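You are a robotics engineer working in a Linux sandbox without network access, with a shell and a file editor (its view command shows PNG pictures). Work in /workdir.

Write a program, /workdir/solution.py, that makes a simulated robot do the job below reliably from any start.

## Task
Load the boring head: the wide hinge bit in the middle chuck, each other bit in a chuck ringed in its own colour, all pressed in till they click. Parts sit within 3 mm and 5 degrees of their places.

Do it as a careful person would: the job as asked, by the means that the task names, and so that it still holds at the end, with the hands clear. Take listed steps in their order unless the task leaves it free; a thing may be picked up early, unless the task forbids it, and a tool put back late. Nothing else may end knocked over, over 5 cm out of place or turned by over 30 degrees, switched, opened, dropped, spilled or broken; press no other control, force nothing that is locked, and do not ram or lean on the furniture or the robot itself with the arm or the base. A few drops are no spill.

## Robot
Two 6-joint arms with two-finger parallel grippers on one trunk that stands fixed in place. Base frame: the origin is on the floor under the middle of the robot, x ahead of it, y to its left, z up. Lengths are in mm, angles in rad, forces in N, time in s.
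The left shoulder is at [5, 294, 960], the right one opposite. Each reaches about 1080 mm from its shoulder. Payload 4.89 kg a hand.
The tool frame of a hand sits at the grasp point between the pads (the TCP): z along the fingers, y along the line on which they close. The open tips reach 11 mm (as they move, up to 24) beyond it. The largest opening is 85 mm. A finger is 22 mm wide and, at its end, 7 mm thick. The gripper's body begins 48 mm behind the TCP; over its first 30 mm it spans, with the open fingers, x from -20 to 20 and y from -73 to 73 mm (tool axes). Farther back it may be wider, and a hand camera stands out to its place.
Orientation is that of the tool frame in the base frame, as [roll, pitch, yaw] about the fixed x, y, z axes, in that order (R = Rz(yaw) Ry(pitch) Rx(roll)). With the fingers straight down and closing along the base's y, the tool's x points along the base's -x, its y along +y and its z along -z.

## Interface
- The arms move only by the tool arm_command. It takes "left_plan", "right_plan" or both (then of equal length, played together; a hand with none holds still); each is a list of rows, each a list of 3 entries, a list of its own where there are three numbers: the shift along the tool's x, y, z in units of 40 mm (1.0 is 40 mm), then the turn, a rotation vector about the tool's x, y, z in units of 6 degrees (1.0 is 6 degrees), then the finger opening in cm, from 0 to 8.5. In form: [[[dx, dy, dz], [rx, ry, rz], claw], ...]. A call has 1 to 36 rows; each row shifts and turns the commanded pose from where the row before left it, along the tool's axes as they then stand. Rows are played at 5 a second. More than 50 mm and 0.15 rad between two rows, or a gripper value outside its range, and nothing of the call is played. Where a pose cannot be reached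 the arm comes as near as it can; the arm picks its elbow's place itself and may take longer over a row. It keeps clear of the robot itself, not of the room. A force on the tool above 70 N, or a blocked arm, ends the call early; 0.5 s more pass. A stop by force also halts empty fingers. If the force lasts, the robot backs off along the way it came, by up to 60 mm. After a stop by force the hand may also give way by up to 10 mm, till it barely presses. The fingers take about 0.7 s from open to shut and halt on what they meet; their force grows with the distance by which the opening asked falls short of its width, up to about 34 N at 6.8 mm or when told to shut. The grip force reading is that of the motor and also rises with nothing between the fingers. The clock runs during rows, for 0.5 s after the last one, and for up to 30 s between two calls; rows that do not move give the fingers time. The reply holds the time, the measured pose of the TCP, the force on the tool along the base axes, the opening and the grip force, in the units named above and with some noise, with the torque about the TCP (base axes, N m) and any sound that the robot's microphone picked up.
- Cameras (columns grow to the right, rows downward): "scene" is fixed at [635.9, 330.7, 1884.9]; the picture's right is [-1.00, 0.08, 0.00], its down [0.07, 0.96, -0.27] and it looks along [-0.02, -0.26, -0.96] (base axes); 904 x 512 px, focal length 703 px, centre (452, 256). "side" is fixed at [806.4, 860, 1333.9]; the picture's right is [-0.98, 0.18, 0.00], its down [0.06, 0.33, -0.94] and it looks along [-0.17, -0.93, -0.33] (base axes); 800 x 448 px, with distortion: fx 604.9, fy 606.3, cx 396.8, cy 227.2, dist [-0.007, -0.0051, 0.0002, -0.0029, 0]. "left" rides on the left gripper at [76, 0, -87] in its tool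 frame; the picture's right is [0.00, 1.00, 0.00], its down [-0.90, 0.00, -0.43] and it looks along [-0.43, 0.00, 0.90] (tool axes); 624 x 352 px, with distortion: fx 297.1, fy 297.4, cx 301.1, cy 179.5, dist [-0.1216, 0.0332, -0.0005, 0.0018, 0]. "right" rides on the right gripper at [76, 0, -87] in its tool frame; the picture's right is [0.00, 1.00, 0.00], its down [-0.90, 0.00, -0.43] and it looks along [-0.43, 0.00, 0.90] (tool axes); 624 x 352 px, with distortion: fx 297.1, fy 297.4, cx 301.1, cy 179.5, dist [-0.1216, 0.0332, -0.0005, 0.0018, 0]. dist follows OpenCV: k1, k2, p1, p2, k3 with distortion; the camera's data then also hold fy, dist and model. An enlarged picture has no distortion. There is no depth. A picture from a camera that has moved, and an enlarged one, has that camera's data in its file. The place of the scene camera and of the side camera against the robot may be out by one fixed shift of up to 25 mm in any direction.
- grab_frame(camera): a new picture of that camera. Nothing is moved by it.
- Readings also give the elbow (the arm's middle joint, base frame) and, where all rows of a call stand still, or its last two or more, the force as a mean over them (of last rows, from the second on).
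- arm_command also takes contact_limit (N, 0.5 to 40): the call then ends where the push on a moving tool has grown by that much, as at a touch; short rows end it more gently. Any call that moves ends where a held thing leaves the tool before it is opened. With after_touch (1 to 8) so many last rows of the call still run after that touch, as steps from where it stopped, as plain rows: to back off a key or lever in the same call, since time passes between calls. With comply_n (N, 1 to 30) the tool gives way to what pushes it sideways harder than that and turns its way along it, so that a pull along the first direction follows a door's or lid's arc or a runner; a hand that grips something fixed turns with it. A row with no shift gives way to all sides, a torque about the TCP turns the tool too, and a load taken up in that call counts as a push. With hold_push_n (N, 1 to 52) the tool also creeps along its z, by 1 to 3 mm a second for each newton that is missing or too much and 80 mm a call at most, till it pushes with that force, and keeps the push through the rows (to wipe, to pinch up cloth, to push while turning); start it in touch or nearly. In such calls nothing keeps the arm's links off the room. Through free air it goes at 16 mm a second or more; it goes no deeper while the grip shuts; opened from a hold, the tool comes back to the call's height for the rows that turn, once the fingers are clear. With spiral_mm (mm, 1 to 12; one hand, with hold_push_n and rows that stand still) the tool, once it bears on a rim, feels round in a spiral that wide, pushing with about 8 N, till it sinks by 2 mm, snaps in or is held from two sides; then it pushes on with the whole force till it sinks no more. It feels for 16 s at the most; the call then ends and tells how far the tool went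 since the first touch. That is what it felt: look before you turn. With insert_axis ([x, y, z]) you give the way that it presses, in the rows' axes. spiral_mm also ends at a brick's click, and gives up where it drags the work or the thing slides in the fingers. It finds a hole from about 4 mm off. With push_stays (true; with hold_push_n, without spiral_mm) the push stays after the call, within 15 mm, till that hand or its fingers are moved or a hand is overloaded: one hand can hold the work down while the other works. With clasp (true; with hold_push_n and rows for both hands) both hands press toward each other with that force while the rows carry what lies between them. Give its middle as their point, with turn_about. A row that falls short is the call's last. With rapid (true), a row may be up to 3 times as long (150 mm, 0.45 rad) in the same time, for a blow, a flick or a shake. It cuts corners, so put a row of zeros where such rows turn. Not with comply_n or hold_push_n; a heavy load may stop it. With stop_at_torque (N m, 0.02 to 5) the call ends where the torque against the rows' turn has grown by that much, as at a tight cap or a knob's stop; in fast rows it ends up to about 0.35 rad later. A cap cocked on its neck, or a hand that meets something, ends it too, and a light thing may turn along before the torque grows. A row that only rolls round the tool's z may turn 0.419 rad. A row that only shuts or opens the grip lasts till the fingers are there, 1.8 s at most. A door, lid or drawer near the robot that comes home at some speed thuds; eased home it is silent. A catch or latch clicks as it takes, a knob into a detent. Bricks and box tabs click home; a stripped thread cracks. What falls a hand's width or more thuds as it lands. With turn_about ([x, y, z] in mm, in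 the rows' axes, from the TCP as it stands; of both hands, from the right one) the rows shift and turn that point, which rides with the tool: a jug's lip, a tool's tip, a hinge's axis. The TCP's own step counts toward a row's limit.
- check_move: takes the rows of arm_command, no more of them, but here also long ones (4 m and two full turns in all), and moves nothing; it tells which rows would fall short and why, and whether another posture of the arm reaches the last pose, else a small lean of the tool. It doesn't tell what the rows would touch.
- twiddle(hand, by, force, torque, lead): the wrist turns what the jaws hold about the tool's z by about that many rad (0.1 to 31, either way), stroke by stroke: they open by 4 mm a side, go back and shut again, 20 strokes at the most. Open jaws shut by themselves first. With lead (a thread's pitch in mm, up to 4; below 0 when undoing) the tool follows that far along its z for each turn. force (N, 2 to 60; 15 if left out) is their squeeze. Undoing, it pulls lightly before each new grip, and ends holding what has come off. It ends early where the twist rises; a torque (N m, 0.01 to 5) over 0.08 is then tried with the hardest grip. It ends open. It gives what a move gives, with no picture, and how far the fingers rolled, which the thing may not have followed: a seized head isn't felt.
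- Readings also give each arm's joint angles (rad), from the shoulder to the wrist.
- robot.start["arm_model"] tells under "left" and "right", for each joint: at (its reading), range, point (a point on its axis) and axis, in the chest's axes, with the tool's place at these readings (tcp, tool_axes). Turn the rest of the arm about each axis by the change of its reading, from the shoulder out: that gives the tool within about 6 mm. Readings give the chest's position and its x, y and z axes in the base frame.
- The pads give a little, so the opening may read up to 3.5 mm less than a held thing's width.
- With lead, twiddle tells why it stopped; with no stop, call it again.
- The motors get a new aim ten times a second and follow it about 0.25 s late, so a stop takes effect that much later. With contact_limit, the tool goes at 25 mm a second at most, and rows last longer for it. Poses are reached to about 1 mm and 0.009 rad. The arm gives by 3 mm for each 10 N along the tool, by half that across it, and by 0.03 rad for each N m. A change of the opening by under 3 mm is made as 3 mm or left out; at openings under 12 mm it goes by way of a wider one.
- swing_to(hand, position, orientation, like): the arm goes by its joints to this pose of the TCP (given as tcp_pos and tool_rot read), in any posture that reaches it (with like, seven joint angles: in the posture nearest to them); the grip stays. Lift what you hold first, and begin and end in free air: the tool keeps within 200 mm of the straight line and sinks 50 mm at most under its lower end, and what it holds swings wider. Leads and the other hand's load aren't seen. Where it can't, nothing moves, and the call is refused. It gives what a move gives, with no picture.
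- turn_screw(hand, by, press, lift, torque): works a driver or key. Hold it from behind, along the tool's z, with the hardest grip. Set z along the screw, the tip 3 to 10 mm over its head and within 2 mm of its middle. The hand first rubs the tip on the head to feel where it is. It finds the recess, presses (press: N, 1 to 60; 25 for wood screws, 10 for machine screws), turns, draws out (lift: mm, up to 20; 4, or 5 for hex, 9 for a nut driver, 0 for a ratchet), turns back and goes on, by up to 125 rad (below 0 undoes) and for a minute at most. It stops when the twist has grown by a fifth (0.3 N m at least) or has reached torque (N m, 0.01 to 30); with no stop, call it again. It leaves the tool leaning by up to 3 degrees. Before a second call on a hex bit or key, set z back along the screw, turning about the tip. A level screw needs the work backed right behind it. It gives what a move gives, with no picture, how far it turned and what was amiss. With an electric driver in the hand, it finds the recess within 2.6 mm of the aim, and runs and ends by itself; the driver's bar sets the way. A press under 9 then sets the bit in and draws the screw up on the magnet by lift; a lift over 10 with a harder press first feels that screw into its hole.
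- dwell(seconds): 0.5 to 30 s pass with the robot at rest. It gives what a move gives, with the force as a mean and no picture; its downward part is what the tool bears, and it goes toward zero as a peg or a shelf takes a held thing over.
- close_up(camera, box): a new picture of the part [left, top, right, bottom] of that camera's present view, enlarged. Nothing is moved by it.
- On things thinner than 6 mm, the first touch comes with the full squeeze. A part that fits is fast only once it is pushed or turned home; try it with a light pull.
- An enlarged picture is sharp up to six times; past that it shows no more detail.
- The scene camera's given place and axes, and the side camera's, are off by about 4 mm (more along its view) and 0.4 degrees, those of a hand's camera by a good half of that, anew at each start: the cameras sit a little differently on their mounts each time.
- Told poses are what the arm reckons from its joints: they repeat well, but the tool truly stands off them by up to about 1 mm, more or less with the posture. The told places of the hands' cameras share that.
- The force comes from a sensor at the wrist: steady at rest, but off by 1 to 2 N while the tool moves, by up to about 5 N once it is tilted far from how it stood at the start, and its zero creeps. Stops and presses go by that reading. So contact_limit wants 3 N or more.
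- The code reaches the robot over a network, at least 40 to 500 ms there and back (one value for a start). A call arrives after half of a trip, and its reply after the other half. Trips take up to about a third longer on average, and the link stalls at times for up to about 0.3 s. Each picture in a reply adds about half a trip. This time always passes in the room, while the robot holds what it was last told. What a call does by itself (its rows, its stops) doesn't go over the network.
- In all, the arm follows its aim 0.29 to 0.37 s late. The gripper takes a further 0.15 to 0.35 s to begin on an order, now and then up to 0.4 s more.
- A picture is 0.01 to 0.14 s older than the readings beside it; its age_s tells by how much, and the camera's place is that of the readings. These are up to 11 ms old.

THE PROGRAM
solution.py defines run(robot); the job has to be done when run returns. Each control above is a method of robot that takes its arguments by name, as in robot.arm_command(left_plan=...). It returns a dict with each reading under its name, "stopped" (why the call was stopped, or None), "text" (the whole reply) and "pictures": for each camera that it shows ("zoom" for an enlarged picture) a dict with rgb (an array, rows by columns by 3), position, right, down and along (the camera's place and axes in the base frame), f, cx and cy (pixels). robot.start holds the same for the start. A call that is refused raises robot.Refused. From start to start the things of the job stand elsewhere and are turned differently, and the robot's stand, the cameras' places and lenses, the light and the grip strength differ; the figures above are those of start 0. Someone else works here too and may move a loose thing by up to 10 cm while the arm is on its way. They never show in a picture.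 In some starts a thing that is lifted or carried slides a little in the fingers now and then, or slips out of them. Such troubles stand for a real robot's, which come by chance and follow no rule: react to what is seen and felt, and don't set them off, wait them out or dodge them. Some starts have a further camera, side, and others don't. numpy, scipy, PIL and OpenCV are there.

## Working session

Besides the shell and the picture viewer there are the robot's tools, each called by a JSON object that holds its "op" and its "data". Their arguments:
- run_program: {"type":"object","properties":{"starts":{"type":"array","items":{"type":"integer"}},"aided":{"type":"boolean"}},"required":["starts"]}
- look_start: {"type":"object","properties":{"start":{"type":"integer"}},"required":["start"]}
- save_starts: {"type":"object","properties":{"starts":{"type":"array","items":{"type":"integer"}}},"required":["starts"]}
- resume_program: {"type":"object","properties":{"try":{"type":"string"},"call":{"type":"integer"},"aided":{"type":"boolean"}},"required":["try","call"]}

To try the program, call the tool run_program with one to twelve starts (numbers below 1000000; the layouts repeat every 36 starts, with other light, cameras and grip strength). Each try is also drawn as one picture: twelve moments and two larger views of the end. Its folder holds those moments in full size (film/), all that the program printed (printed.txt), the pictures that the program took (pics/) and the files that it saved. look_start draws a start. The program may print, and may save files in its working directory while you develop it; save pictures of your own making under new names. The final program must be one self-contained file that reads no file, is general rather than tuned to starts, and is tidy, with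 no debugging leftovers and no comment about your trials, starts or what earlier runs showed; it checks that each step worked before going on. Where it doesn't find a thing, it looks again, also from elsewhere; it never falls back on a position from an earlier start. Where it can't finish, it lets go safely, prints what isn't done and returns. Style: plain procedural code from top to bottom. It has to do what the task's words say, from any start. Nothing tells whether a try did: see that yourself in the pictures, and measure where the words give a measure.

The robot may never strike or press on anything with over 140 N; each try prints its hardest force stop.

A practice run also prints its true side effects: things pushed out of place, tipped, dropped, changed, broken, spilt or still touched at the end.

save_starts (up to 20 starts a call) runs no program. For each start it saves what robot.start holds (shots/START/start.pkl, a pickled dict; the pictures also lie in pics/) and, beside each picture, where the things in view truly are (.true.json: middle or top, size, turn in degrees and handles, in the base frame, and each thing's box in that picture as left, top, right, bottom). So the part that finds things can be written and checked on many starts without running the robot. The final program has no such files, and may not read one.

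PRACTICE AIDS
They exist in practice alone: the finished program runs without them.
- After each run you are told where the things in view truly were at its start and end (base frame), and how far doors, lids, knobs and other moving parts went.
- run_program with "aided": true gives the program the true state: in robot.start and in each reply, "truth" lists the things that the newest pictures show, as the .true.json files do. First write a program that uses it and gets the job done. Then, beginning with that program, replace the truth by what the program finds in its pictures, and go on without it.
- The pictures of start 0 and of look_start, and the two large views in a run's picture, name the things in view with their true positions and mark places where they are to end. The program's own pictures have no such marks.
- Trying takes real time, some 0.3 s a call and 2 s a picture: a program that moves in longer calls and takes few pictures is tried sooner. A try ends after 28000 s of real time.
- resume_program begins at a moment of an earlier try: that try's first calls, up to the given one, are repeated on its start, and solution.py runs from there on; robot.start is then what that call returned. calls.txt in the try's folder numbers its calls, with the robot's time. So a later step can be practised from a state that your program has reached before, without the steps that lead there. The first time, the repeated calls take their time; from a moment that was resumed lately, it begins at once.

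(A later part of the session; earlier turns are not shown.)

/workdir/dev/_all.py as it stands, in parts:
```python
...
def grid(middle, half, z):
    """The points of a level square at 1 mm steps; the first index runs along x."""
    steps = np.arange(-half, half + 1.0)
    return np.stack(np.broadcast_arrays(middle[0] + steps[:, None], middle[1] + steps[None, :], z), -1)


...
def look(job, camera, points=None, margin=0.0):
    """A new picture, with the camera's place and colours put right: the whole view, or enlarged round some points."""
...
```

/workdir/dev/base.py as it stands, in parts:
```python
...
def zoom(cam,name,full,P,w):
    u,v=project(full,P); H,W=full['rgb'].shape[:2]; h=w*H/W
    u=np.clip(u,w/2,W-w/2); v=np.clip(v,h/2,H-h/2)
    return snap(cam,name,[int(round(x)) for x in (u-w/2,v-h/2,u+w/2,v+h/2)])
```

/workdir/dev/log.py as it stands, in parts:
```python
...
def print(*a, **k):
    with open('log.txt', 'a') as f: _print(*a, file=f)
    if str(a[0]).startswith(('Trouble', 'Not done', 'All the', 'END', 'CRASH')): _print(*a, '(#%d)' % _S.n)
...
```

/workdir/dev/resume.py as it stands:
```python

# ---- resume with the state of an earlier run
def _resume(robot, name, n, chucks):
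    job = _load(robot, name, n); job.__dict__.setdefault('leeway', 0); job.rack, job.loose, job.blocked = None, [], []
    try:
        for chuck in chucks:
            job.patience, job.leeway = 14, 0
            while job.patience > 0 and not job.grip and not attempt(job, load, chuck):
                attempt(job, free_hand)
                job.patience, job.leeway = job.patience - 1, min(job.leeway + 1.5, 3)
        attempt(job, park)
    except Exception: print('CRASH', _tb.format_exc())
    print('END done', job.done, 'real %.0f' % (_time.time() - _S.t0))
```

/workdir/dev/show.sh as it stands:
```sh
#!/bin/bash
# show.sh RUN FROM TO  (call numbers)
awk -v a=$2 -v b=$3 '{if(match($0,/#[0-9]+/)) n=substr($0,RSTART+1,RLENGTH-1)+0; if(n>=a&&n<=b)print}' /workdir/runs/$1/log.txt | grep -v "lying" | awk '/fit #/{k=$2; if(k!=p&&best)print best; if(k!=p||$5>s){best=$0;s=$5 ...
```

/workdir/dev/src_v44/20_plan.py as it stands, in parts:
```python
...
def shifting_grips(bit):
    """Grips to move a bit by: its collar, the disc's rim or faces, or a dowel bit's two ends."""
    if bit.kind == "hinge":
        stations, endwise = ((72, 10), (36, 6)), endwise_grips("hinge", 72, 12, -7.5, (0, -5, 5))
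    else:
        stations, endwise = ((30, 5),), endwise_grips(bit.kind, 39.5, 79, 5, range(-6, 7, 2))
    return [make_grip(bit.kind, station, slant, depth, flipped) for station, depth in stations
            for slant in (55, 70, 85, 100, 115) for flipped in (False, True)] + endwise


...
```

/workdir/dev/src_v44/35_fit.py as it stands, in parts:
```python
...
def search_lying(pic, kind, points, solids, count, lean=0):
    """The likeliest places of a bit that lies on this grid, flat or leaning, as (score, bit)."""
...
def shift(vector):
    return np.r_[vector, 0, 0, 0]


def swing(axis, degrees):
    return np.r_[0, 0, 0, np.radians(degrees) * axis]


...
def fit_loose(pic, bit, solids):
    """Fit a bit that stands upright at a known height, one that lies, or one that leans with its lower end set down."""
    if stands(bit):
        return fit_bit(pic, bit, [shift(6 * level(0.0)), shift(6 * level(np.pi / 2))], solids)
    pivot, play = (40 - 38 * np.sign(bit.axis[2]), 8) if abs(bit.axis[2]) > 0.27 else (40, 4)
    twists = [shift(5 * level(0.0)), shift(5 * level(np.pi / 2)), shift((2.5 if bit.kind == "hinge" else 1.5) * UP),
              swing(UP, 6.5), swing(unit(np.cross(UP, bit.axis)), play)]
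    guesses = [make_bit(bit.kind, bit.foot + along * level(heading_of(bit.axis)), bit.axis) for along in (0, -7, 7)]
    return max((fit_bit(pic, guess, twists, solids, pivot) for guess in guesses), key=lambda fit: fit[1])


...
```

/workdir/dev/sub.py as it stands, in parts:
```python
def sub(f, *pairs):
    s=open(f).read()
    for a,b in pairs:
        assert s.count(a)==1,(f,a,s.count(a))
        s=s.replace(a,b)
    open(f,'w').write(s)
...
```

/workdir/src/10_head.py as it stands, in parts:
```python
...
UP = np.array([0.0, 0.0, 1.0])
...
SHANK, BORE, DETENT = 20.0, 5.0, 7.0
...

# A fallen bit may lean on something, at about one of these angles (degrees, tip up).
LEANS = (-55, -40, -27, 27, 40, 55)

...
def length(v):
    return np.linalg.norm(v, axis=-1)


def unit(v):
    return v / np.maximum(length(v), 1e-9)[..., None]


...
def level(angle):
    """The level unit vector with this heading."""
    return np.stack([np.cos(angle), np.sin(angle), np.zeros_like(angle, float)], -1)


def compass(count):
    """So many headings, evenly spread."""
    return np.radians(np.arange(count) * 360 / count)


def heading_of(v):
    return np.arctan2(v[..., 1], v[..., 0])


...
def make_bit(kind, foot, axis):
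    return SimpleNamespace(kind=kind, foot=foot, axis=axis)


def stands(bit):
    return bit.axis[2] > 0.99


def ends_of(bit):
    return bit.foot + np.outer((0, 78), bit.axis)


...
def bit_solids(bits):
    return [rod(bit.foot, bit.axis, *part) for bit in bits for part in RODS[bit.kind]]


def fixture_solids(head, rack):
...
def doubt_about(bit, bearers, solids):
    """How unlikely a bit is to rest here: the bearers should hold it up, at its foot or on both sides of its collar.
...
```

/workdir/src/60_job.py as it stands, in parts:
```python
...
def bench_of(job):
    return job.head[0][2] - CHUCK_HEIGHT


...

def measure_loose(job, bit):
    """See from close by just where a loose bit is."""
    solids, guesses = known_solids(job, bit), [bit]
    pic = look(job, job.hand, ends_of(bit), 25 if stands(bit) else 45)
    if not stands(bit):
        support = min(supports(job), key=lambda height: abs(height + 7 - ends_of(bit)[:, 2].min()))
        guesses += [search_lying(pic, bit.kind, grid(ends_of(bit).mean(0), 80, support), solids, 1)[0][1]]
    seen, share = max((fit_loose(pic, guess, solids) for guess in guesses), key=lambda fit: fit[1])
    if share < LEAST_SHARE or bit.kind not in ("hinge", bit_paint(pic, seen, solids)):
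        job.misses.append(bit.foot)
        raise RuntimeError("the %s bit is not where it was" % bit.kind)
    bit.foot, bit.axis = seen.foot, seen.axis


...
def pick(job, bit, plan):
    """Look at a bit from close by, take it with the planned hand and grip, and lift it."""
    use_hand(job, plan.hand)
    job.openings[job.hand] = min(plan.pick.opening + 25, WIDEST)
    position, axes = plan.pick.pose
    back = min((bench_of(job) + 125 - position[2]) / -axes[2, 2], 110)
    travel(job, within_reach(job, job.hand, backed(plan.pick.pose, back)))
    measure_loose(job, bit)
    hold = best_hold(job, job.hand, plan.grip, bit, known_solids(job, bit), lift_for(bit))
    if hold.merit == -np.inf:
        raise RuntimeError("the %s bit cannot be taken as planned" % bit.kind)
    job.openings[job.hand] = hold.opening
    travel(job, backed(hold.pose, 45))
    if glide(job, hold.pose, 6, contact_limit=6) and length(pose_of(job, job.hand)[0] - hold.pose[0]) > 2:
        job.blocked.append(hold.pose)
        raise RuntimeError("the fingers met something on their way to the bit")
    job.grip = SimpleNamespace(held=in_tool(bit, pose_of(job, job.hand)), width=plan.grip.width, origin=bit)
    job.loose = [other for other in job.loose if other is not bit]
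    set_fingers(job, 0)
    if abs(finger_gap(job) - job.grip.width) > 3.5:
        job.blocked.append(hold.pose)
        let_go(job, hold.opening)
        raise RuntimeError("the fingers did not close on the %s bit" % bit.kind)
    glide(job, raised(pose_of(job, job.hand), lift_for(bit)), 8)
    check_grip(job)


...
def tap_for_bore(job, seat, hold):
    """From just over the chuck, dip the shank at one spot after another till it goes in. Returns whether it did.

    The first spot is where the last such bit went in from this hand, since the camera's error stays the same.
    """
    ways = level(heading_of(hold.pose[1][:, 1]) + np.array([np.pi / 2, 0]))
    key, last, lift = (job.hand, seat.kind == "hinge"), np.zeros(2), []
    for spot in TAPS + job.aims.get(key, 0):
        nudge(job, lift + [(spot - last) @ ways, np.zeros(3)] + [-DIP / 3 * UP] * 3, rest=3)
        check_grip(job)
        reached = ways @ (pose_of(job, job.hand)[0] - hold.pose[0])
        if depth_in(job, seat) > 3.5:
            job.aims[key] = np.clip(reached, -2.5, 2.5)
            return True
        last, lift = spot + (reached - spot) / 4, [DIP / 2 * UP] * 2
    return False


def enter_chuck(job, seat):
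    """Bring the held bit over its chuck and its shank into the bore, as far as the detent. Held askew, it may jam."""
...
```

View /workdir/dev/m.jpg

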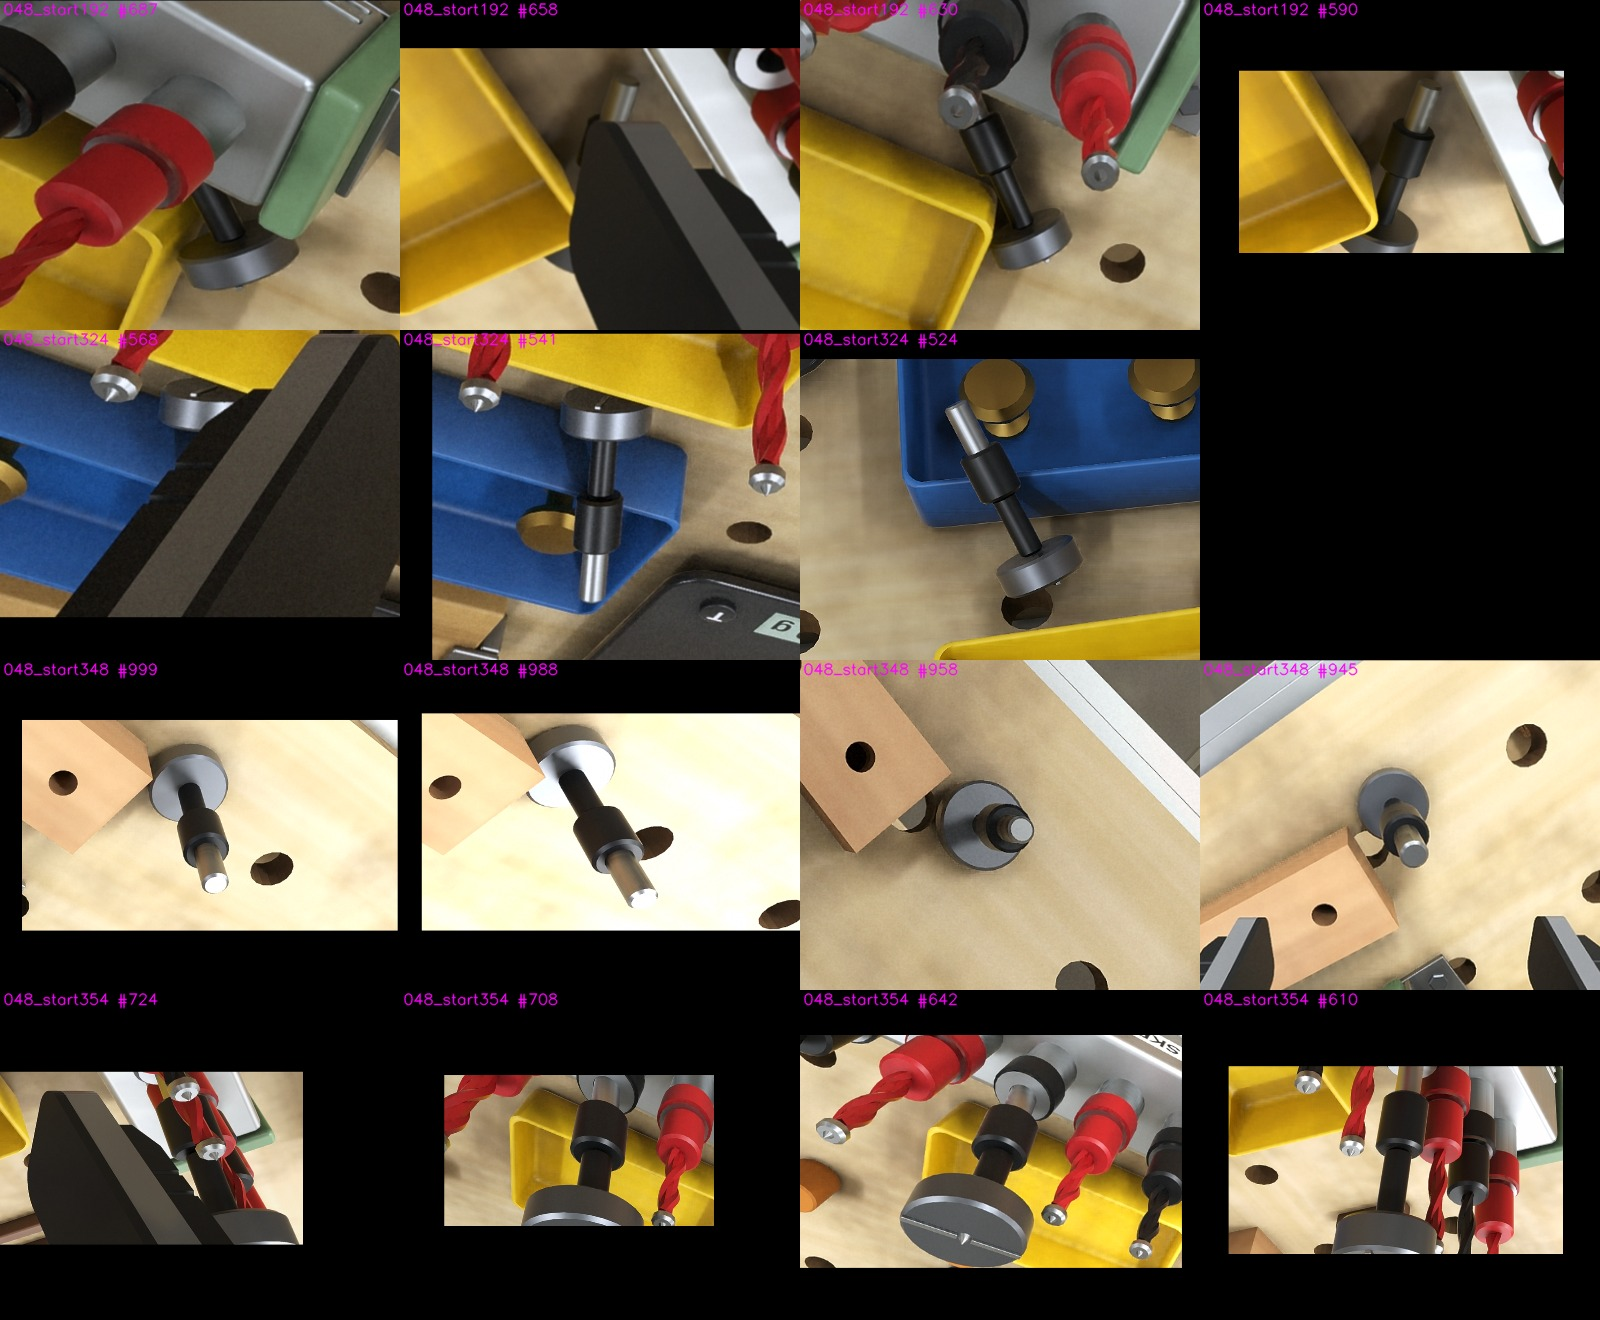

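```bash
cd /workdir; dev/show.sh 048_start192 272 416 | grep -vE "rack #|RACK|share 0\.[0-3]|az.*/t0 " | cut -c1-150 | head -44; echo; dev/show.sh 048_start192 272 416 | grep -B1 "not where" | grep fit | cut -c1-150; echo ====; dev/show.sh 048_start333 205 292 | grep -E "PLAN|Trouble|contact_limit|fit.*0\.[5-9]" | cut -c1-150
```

```text
   #272 t639 l rows 0 at [ 767.8   32.6 1097.1] az4/t30 err  F [ 0.7  0.7 -1.1] w 0.0/34  
Trouble: the bit is not in the fingers
   #273 t641 l rows 4 at [ 745.8   31.2 1136.5] az4/t30 err [0.1 0.2 0.2] F [ 0.9  0.6 -0.9] w 0.0/34  
LOAD 3 call 274 real 1062
   fit #279 hinge share 0.69 foot [782.9   8.3 904.7] moved [8.7 2.  0.1] turned 2.3 head 2 slope 9.6 TRUTH hinge err [-0.3  0.7 -0.8] tilt 80
PLAN right w12 axis [ 0. -1.  0.] pick az49/t14 -3.3 total -15.4 to [ 713.9 -111.5  904.5] h-80
   #281 t686 r rows 27 at [ 835.9  -14.8 1024.4] az49/t14 err [-0.7 -0.5 -0.2] F [-0.9  0.1  0.9] w 51.7/0  
   fit #282 hinge share 0.52 foot [784.1   9.9 904.6] moved [ 1.1  1.5 -0.1] turned 0.5 head 2 slope 10.1 TRUTH hinge err [ 0.7  2.1 -0.6] tilt 80
   #283 t691 r rows 7 at [842.8  -6.1 991. ] az47/t14 err [ 0.4 -0.1  0. ] F [-0.5 -0.2  1.2] w 26.4/0  
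   #284 t693 r rows 8 at [848.3  -0.  961.7] az46/t14 err [-1.6 -1.8 14.4] F [-0.8  0.5  2.4] w 26.4/0 contact_limit stopped in row 8 (right hand): th
Trouble: the fingers met something on their way to the bit
   #285 t695 r rows 4 at [ 840.6   -8.6 1004.8] az46/t14 err [-0.1 -0.8 -0.6] F [-0.8  0.7  0.3] w 26.4/0  
LOAD 3 call 286 real 1195
   fit #291 hinge share 0.70 foot [783.    8.6 904.6] moved [1.5 1.6 0. ] turned 2.6 head 2 slope 9.5 TRUTH hinge err [-0.3  0.2 -0.9] tilt 80
PLAN right w12 axis [ 0. -1.  0.] pick az83/t46 -4.4 total -15.9 to [ 713.9 -111.4  904.5] h-80
   #293 t739 r rows 26 at [ 840.1  -86.4 1016.6] az84/t46 err [-0.8 -0.2 -2.1] F [-0.3 -0.1  1.9] w 51.7/0  
Trouble: the hinge bit is not where it was
   #295 t742 r rows 4 at [ 836.6 -118.7 1048.4] az83/t46 err [ 0.1 -0.4  0.3] F [-0.5  0.3  1.2] w 51.7/0  
LOAD 3 call 296 real 1319
   fit #301 hinge share 0.70 foot [783.    8.5 903.9] moved [ 1.6  1.5 -0.6] turned 2.6 head 2 slope 9.6 TRUTH hinge err [-0.3  0.1 -1.5] tilt 80
   fit #302 hinge share 0.70 foot [783.    8.5 904.3] moved [ 1.7  1.2 -0.3] turned 2.6 head 2 slope 9.6 TRUTH hinge err [-0.3  0.1 -1.1] tilt 80
   fit #308 hinge share 0.49 foot [783.   12.9 934.5] moved [-2.3  0.5 -3.6] turned 5.5 head -1 slope -13.5 TRUTH hinge err [-0.8  2.1 13.3] tilt 80
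PLAN right w12 axis [ 0. -1.  0.] pick az83/t46 -4.4 total -15.9 to [ 714.  -111.4  904.5] h-80
   #311 t788 r rows 26 at [ 840.2  -86.2 1017.5] az83/t46 err [-0.4 -0.2 -0.9] F [-0.5  0.   2.1] w 51.7/0  
Trouble: the hinge bit is not where it was
   #313 t791 r rows 4 at [ 836.4 -118.2 1048.9] az83/t46 err [ 0.2 -0.1 -0. ] F [-0.6  0.6  2.1] w 51.7/0  
LOAD 3 call 314 real 1433
   fit #319 hinge share 0.69 foot [783.    8.6 904.4] moved [-5.5  1.6 -0.2] turned 2.6 head 2 slope 9.5 TRUTH hinge err [-0.3  0.1 -1.1] tilt 80
   fit #320 hinge share 0.69 foot [783.    8.4 904.2] moved [-5.3  1.1 -0.4] turned 2.7 head 2 slope 9.5 TRUTH hinge err [-0.3  0.1 -1.3] tilt 80
   fit #326 hinge share 0.43 foot [778.6  12.8 934.5] moved [ 0.2 -0.3 -3.5] turned 5.2 head -1 slope -14.0 TRUTH hinge err [-5.3  2.  13. ] tilt 80
   fit #334 hinge share 0.45 foot [782.6  15.1 951.8] moved [-0.3  0.4 -0.7] turned 2.4 head -3 slope -28.8 TRUTH hinge err [-5.1  3.1 20.9] tilt 80
   fit #336 hinge share 0.47 foot [775.   16.  961.1] moved [-6.2  1.7  1.5] turned 3.4 head 2 slope 8.2 TRUTH hinge err [-8.1  7.5 54.7] tilt 80
PLAN right w12 axis [ 0. -1.  0.] pick az83/t46 -4.4 total -15.9 to [ 713.9 -111.4  904.5] h-80
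   #344 t840 r rows 26 at [ 840.9  -86.6 1019.3] az83/t46 err [ 0.2 -0.5  0.7] F [-0.9  0.2  1.9] w 51.7/0  
Trouble: the hinge bit is not where it was
   #346 t842 r rows 4 at [ 837.7 -118.2 1050.7] az83/t46 err [0.9 0.4 0. ] F [-0.3  0.7  1.6] w 51.7/0  
LOAD 3 call 347 real 1577
   fit #352 hinge share 0.70 foot [783.    8.5 904.3] moved [ 8.5  1.5 -0.3] turned 2.6 head 2 slope 9.7 TRUTH hinge err [-0.3  0.1 -1.1] tilt 80
   fit #353 hinge share 0.69 foot [783.    8.5 904.5] moved [ 8.7  1.2 -0.1] turned 2.6 head 2 slope 9.7 TRUTH hinge err [-0.3  0.1 -0.9] tilt 80
   fit #359 hinge share 0.43 foot [778.6  13.  936.1] moved [ 0.2 -0.  -1.9] turned 4.8 head -1 slope -14.8 TRUTH hinge err [-5.4  2.2 14.1] tilt 80
   fit #368 hinge share 0.45 foot [782.7  15.  952. ] moved [-0.2  0.3 -0.6] turned 2.4 head -3 slope -28.9 TRUTH hinge err [-5.   3.1 21. ] tilt 80
   fit #369 hinge share 0.48 foot [775.1  16.2 961.1] moved [0.8 1.9 1.5] turned 2.8 head 2 slope 8.5 TRUTH hinge err [-8.   7.4 54.9] tilt 80
PLAN right w12 axis [ 0. -1.  0.] pick az83/t46 -4.4 total -15.9 to [ 714.  -111.4  904.5] h-80
   #378 t884 r rows 26 at [ 840.3  -84.8 1017.2] az83/t46 err [-0.3  1.  -1.7] F [-0.1 -0.1  1.5] w 51.7/0  

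   fit #294 hinge share 0.21 foot [784.4  13.6 905.9] moved [1.5 5.  1.3] turned 1.5 head 1 slope 9.3 TRUTH hinge err [1.2 4.2 0.3] tilt 80
   fit #312 hinge share 0.23 foot [801.6  62.1 906.8] moved [-1.8  4.1  2.3] turned 0.6 head -114 slope 11.1 TRUTH hinge err [-36.4  17.    2.4] tilt 
   fit #345 hinge share 0.22 foot [797.6  57.4 906. ] moved [-1.8  4.4  1.4] turned 1.7 head -115 slope 12.0 TRUTH hinge err [-40.6  12.6   2.2] tilt 
   fit #379 hinge share 0.24 foot [796.7  59.3 906.1] moved [-3.7  4.3  1.5] turned 1.4 head -113 slope 12.0 TRUTH hinge err [-40.5  14.    2.2] tilt 
   fit #413 hinge share 0.31 foot [756.8  36.  903.4] moved [-3.9 -0.9 -1.1] turned 2.0 head 16 slope 11.6 TRUTH hinge err [-28.2  36.7  -0.7] tilt 80
====
   fit #207 red share 0.72 foot [ 682.3 -110.2  967.7] moved [-0.1 -0.3  0.3] turned 0.2 head 68 slope 89.8 TRUTH red d err [ 0.3 -0.1 -0. ] tilt 0
   fit #213 hinge share 0.77 foot [844.9 242.3 906.2] moved [-1.2 -0.3  0.9] turned 3.8 head -62 slope 9.1 TRUTH hinge err [-0.2 -0.2  0.4] tilt 80
PLAN left w12 axis [0. 1. 0.] pick az-107/t13 -11.5 total -24.2 to [890.4 217.3 905.3] h100
   fit #216 hinge share 0.69 foot [844.2 239.7 905.2] moved [ 2.4 -6.7 -0.1] turned 3.2 head -63 slope 10.6 TRUTH hinge err [-1.1 -2.6  0.4] tilt 80
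Trouble: the hinge bit cannot be taken as planned
   fit #223 hinge share 0.77 foot [845.  242.2 905.3] moved [-1.1 -0.3  0. ] turned 3.4 head -63 slope 10.7 TRUTH hinge err [-0.2 -0.1  0.6] tilt 80
PLAN left w12 axis [0. 1. 0.] pick az-108/t13 -8.4 total -20.3 to [890.4 217.3 905.3] h100
   fit #226 hinge share 0.69 foot [844.5 239.9 905.8] moved [-0.4 -2.4 -0.3] turned 1.4 head -64 slope 9.5 TRUTH hinge err [-1.4 -2.9  0.3] tilt 80
Trouble: the hinge bit cannot be taken as planned
   fit #233 hinge share 0.78 foot [845.  242.2 904.8] moved [ 1.8 -6.8 -0.5] turned 3.5 head -62 slope 11.0 TRUTH hinge err [-0.2 -0.   0.2] tilt 80
PLAN left w12 axis [0. 1. 0.] pick az-94/t13 -6.8 total -18.7 to [890.5 217.3 905.3] h100
   fit #236 hinge share 0.69 foot [844.7 239.6 905.3] moved [-0.4 -2.5  0.2] turned 0.1 head -63 slope 11.1 TRUTH hinge err [-0.6 -2.6  0.9] tilt 80
   #238 t615 l rows 8 at [883.1 186.7 952.9] az-97/t13 err [0.8 0.6 3.7] F [ 0.3  0.2 -0.5] w 26.4/0 contact_limit stopped in row 9 (left hand): the f
Trouble: the fingers met something on their way to the bit
   fit #245 hinge share 0.79 foot [844.8 242.1 904.9] moved [-0.7 -0.9 -0.4] turned 2.8 head -63 slope 10.8 TRUTH hinge err [0.2 0.7 0.3] tilt 80
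PLAN left w12 axis [ 0. -1.  0.] pick az-14/t16 -14.8 total -27.7 to [908.2 210.9 905.3] h120
   fit #248 hinge share 0.85 foot [844.7 243.  905.1] moved [ 3.1 -5.3  0.2] turned 1.0 head -63 slope 9.9 TRUTH hinge err [ 0.1  1.5 -0.2] tilt 80
   #250 t668 l rows 8 at [872.5 185.2 957.4] az-27/t12 err [-1.9  0.4  7.7] F [-0.6  0.3  0.4] w 20.4/0 contact_limit stopped in row 9 (left hand): th
Trouble: the fingers met something on their way to the bit
   fit #257 hinge share 0.78 foot [844.7 242.  904.8] moved [ 1.2 -4.  -0.5] turned 3.0 head -63 slope 10.9 TRUTH hinge err [ 0.2 -0.4  0.2] tilt 80
PLAN left w12 axis [0. 1. 0.] pick az-112/t16 -22.5 total -34.7 to [908.2 210.9 905.3] h120
   fit #260 hinge share 0.75 foot [845.2 240.3 906.2] moved [0.1 0.4 0.9] turned 1.6 head -64 slope 10.0 TRUTH hinge err [-0.1 -2.7  1.1] tilt 80
   #262 t722 l rows 8 at [882.  185.6 954.5] az-102/t13 err [0.2 0.5 5.3] F [0.5 0.6 0.7] w 20.4/0 contact_limit stopped in row 9 (left hand): the for
Trouble: the fingers met something on their way to the bit
   fit #269 hinge share 0.78 foot [844.8 242.1 905.4] moved [-0.8 -0.9  0.1] turned 2.8 head -63 slope 10.7 TRUTH hinge err [0.2 0.6 0.6] tilt 80
PLAN left w12 axis [ 0. -1.  0.] pick az-13/t16 -29.4 total -42.2 to [908.2 210.9 905.3] h120
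   fit #272 hinge share 0.85 foot [844.7 242.7 905.2] moved [-0.   0.6 -0. ] turned 0.7 head -63 slope 10.0 TRUTH hinge err [ 0.1  1.2 -0. ] tilt 80
   #274 t777 l rows 8 at [867.3 182.1 958.2] az-2/t20 err [-2.5  0.1  9.1] F [0.2 0.2 0.2] w 20.4/0 contact_limit stopped in row 9 (left hand): the fo
Trouble: the fingers met something on their way to the bit
   fit #281 hinge share 0.77 foot [844.8 242.1 905.4] moved [ 1.1 -3.9  0.1] turned 3.0 head -63 slope 10.8 TRUTH hinge err [ 0.3 -0.3  0.8] tilt 80
PLAN left w12 axis [ 0. -1.  0.] pick az-113/t16 -33.6 total -46.5 to [908.2 210.9 905.3] h120
   fit #284 hinge share 0.83 foot [844.2 242.6 905.4] moved [-0.5  0.5  0.6] turned 1.1 head -63 slope 9.6 TRUTH hinge err [-0.3  0.  -0. ] tilt 80
   #286 t825 l rows 8 at [884.7 188.8 947.1] az-116/t16 err [ 0.3 -0.2 -0. ] F [-0.3  0.6 -0.2] w 26.4/0 contact_limit 
   #290 t843 l rows 17 at [865.8 262.1 948.2] az72/t16 err [0.3 0.3 7.8] F [ 0.  -1.1  0. ] w 12.0/38 contact_limit stopped in row 15 (left hand): the
PLAN left w35 axis [-0.6  0.  -0.8] pick az-60/t39 -4.3 total -8.2 
```

```bash
cd /workdir; python3 - <<'E'
from PIL import Image, ImageDraw
import glob,re
def near(run,n):
    fs=sorted(glob.glob(f'runs/{run}/f[0-9]*.jpg')); return [f for f in fs if int(f[-7:-4])<=n][-1]
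L=[('048_start192',284),('048_start192',294),('048_start192',312),('048_start333',216),('048_start333',238),('048_start333',274),('048_start192',147),('048_start345',167),('048_start357',227)]
W=Image.new('RGB',(520*3,293*3))
for k,(r,n) in enumerate(L):
    i=Image.open(near(r,n)).convert('RGB').resize((520,293)); ImageDraw.Draw(i).text((200,2),r,fill=(255,0,255),font_size=16); W.paste(i,((k%3)*520,(k//3)*293))
W.save('dev/m.jpg',quality=90)
E
```

```text
(no output)
```

View /workdir/dev/m.jpg

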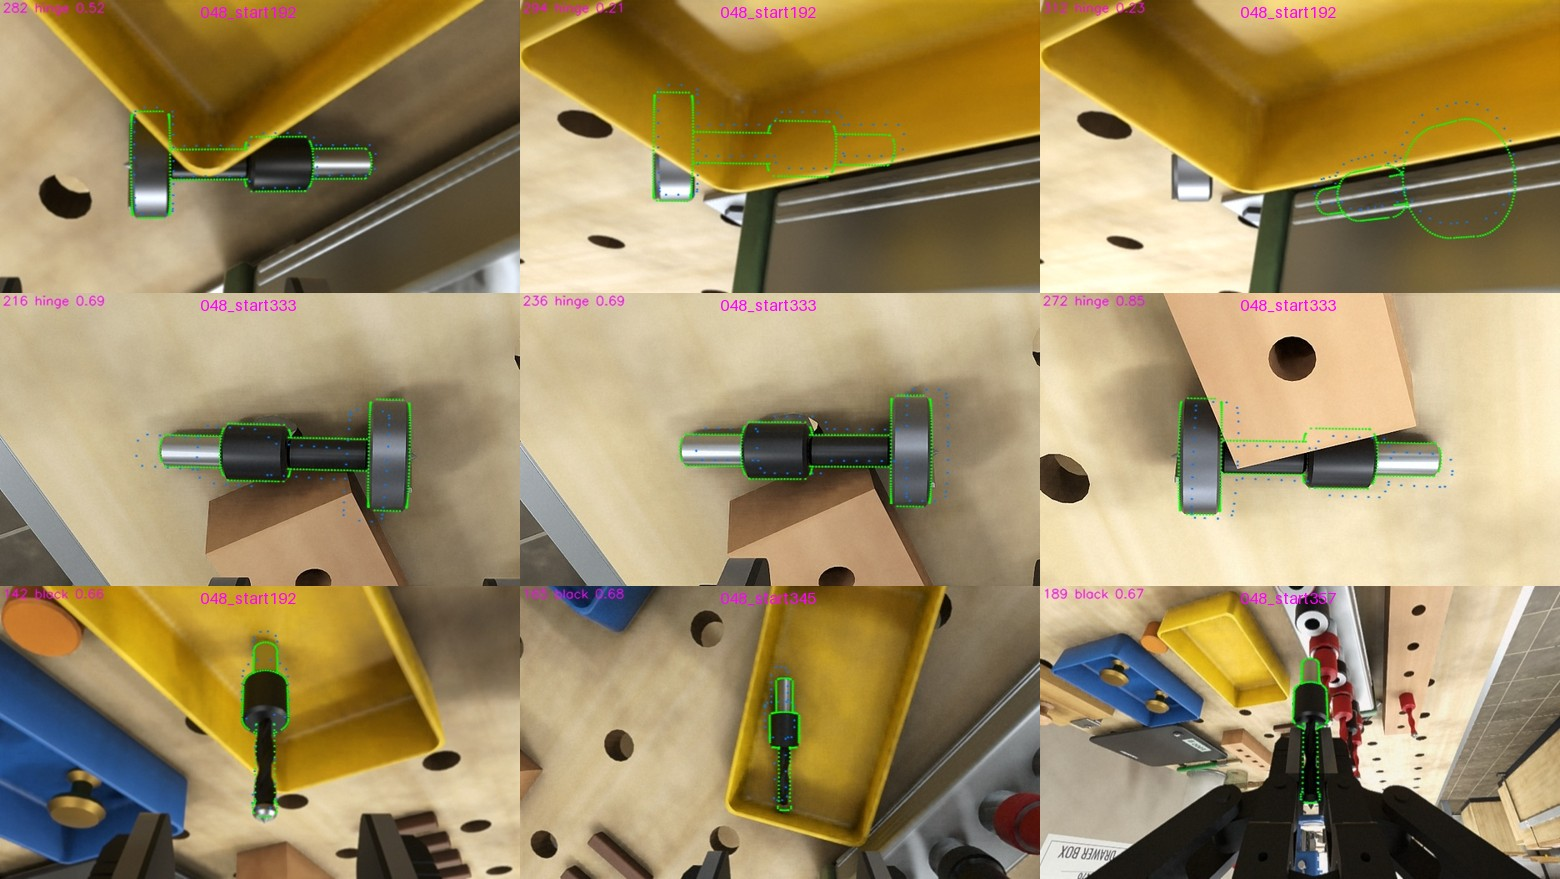

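```bash
cd /workdir; python3 - <<'E'
import sys; sys.path.insert(0,'dev')
from sub import sub
sub('src/10_head.py',
('''# A fallen bit may lean on something, at about one of these angles (degrees, tip up).
LEANS = (-55, -40, -27, 27, 40, 55)''','''# A fallen bit may stand on its tip or lean on something, at about one of these angles (degrees, tip up).
LEANS = (-95, -55, -40, -27, 27, 40, 55)'''))
sub('src/20_plan.py',('for slant in (55, 70, 85, 100, 115) for flipped','for slant in (55, 70, 85, 100, 115, 135) for flipped'))
sub('src/35_fit.py',
('''    twists = [shift(5 * level(0.0)), shift(5 * level(np.pi / 2)), shift((2.5 if bit.kind == "hinge" else 1.5) * UP),
              swing(UP, 6.5), swing(unit(np.cross(UP, bit.axis)), play)]
    guesses = [make_bit(bit.kind, bit.foot + along * level(heading_of(bit.axis)), bit.axis) for along in (0, -7, 7)]
''','''    ahead, left = level(heading_of(bit.axis) + np.array([0, np.pi / 2]))
    twists = [shift(5 * ahead), shift(5 * left), shift((2.5 if bit.kind == "hinge" else 1.5) * UP),
              swing(np.cross(bit.axis, left), 6.5), swing(left, play)]
    guesses = [make_bit(bit.kind, bit.foot + along * ahead, bit.axis) for along in (0, -7, 7)]
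'''))
sub('src/60_job.py',
('''    """See from close by just where a loose bit is."""
''','''    """See from close by just where a loose bit is. Returns whether it was seen."""
'''),
('''    pic = look(job, job.hand, ends_of(bit), 25 if stands(bit) else 45)
    if not stands(bit):
''','''    mouth = np.r_[bit.foot[:2], job.head[0][2] - 4]
    pic = look(job, job.hand, ends_of(bit), 25 if stands(bit) and bit.foot[2] < mouth[2] - SHANK else 45)
    if bit.foot[2] > mouth[2] - SHANK and stands(bit):
        guesses += [make_bit(bit.kind, mouth, unit(UP + 0.22 * level(heading))) for heading in compass(6)]
    if not stands(bit):
'''),
('''        job.misses.append(bit.foot)
        raise RuntimeError("the %s bit is not where it was" % bit.kind)
    bit.foot, bit.axis = seen.foot, seen.axis
''','''        return False
    bit.foot, bit.axis = seen.foot, seen.axis
    return True
'''),
('''    back = min((bench_of(job) + 125 - position[2]) / -axes[2, 2], 110)
''','''    back = np.clip((bench_of(job) + 125 - position[2]) / -axes[2, 2], 45, 110)
'''),
('''    measure_loose(job, bit)
    hold =''','''    if not measure_loose(job, bit):
        job.misses.append(bit.foot)
        job.blocked.append(plan.pick.pose)
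        raise RuntimeError("the %s bit is not where it was" % bit.kind)
    hold ='''))
E
cat > dev/t55.py <<'E'
__name__='x'; exec(open('/workdir/dev/lib.py').read())
def PP(run,n):
    p=L(f'runs/{run}/p{n:03d}.pkl'); p['rgb']=np.float32(cv2.imdecode(p['rgb'],1)); return p
def JJ(run,n): return SimpleNamespace(**L(f'runs/{run}/j{n:03d}.pkl'))
run='048_start348'; job=JJ(run,958); solids=fixture_solids(job.head,job.rack)+bit_solids(job.placed.values()); fx=fixture_solids(job.head,job.rack)
ns=[int(f[-7:-4]) for f in sorted(glob.glob(f'runs/{run}/p9[0-9][0-9].pkl'))]
full=[n for n in ns if PP(run,n)['f']<800 and PP(run,n)['rgb'].shape[1]>800]; print(full)
pic=PP(run,full[-1]); zoom=PP(run,958); T=np.array([867,240,939.])
print([t for t in zoom['truth'] if 'hinge' in t['name']][:1])
for lean in LEANS:
  for sc,b in search_lying(pic,'hinge',grid(job.head[0],240,900.),solids,3,lean):
    near=length((ends_of(b).mean(0)-T)[:2])<45
    if near or lean==-95:
        r=fit_loose(zoom,b,solids) if near else None
        print(lean,'%.2f'%sc,doubt_about(b,fx,solids),b.foot,'' if r is None else ('share %.2f'%r[1],r[0].foot+39.3*r[0].axis,'slope %.0f'%np.degrees(np.arcsin(r[0].axis[2]))))
run='048_start354'; job=JJ(run,255); solids=fixture_solids(job.head,job.rack)+bit_solids(job.placed.values()); pic=PP(run,255)
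print(pic['pose'][0],[t for t in pic['truth'] if 'hinge' in t['name']][:1])
for n in (255,642):
  pic=PP(run,n); mouth=job.head[0]-4*UP
  for g in [make_bit('hinge',job.head[0]-13*UP,UP)]+[make_bit('hinge',mouth,unit(UP+.22*level(h))) for h in compass(6)]:
    r=fit_loose(pic,g,solids); print(n,'share %.2f'%r[1],r[0].foot,r[0].foot+39.3*r[0].axis,'slope %.0f'%np.degrees(np.arcsin(r[0].axis[2])))
E
python3 dev/t55.py
```

```text
[933, 935, 936, 948, 950, 951]
[{'name': 'hinge bit', 'centre': [867.0, 240.0, 939.0], 'size': [35.0, 35.0, 78.0], 'yaw': 68.0, 'tilt': 180, 'foot_top_z': [900.0, 978.0]}]
-95 0.82 0.1 [867.53 238.84 979.25] ('share 0.80', array([867.6 , 238.9 , 940.33]), 'slope -90')
-95 0.77 0.1 [ 788.76 -121.36  979.25] 
27 0.73 inf [861.23 170.39 903.34] ('share 0.30', array([864.87, 205.17, 928.92]), 'slope 42')
55 0.77 0.1 [867.53 253.33 901.65] ('share 0.40', array([868.38, 240.16, 937.16]), 'slope 65')
55 0.75 inf [837.16 215.59 901.65] ('share 0.25', array([855.36, 220.07, 938.42]), 'slope 69')
[ 827.    29.3 1022.2] [{'name': 'hinge bit', 'centre': [829.0, 30.0, 1020.0], 'size': [35.0, 35.0, 78.0], 'yaw': 34.0, 'tilt': 14, 'foot_top_z': [977.0, 1064.0]}]
255 share 0.26 [812.22  25.29 973.33] [ 812.22   25.29 1012.63] slope 90
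255 share 0.84 [820.3   26.95 981.95] [ 829.6    29.08 1020.07] slope 76
255 share 0.84 [820.13  26.89 981.99] [ 829.47   29.09 1020.1 ] slope 76
255 share 0.64 [824.72  27.53 982.67] [ 825.36   27.91 1021.97] slope 89
255 share 0.55 [829.34  28.99 982.48] [ 824.74   28.43 1021.5 ] slope 83
255 share 0.55 [829.43  28.42 982.16] [ 825.21   27.98 1021.23] slope 84
255 share 0.81 [820.19  27.04 982.11] [ 829.11   29.05 1020.33] slope 77
642 share 0.18 [825.14  28.19 973.33] [ 825.14   28.19 1012.63] slope 90
642 share 0.85 [820.58  27.11 981.21] [ 828.28   28.71 1019.71] slope 78
642 share 0.84 [820.67  26.75 980.96] [ 828.38   28.42 1019.46] slope 78
642 share 0.39 [825.57  20.34 981.79] [ 825.34   31.7  1019.41] slope 73
642 share 0.21 [827.28  26.44 982.02] [ 816.8    27.6  1019.88] slope 74
642 share 0.16 [824.65  35.85 982.17] [ 816.63   29.1  1020.05] slope 75
642 share 0.84 [820.45  27.32 981.49] [ 828.15   28.96 1020.  ] slope 78
```

```bash
cd /workdir; ls; ls dev src; cat dev/build.sh; cat dev/res.sh; wc -l src/*.py
```

```text
__pycache__
dev
pics
runs
shots
solution.py
src
start0
dev:
_all.py
a.txt
b.txt
base.py
build.sh
cast.pkl
coarse.pkl
cues.pkl
drops.py
e1.py
e2.py
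e3.py
e4.py
e5.py
e6.py
exp.sh
final_v41.py
final_v44.py
hinge.pkl
inject.py
inject2.py
lib.py
list.py
list.txt
log.py
m.jpg
m2.jpg
m3.jpg
mont.py
more.pkl
o_ga.png
o_gb.png
o_gb12.png
o_gb30.png
o_gb50.png
p1.png
p2.png
p3_904.png
p3_957.png
p4.png
paths.pkl
res.sh
resume.py
sheet0.jpg
sheet1.jpg
sheet2.jpg
sheet2.py
sheet3.jpg
sheet4.jpg
sheet5.jpg
show.sh
sol_keep.py
src_v20
src_v22
src_v30
src_v31
src_v39
src_v41
src_v43
src_v44
stat.py
stress.py
sub.py
t1.py
t10.py
t11.py
t12.py
t13.py
t14.py
t15.py
t16.py
t17.py
t18.py
t19.py
t2.py
t20.py
t21.py
t22.py
t23.py
t24.py
t25.py
t26.py
t27.py
t28.py
t29.py
t3.py
t30.py
t30.txt
t31.py
t32.py
t33.py
t34.py
t35.py
t36.py
t37.py
t4.py
t40.py
t41.py
t42.py
t43.py
t44.py
t45.py
t46.py
t47.py
t48.py
t5.py
t50.py
t51.py
t52.py
t53.py
t54.py
t55.py
t6.py
t7.py
t8.py
t9.py
t9_0.txt
t9_18.txt
t9_27.txt
t9_9.txt
t9_a.txt
t9_a2.txt
t9_b.txt
t9_b2.txt

src:
10_head.py
20_plan.py
30_vision.py
35_fit.py
50_move.py
60_job.py
#!/bin/bash
cd /workdir; cat src/*.py > solution.py; [ "$1" = final ] || cat dev/log.py >> solution.py; [ "$1" = inject ] && cat dev/inject.py >> solution.py; python3 -m py_compile solution.py && wc -l solution.py
#!/bin/bash
cd /workdir; cat src/*.py dev/log.py dev/resume.py > solution.py; echo "def run(robot): _resume(robot, '$1', $2, $3)" >> solution.py; python3 -m py_compile solution.py
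  232 src/10_head.py
  229 src/20_plan.py
  137 src/30_vision.py
  285 src/35_fit.py
  162 src/50_move.py
  429 src/60_job.py
 1474 total
```

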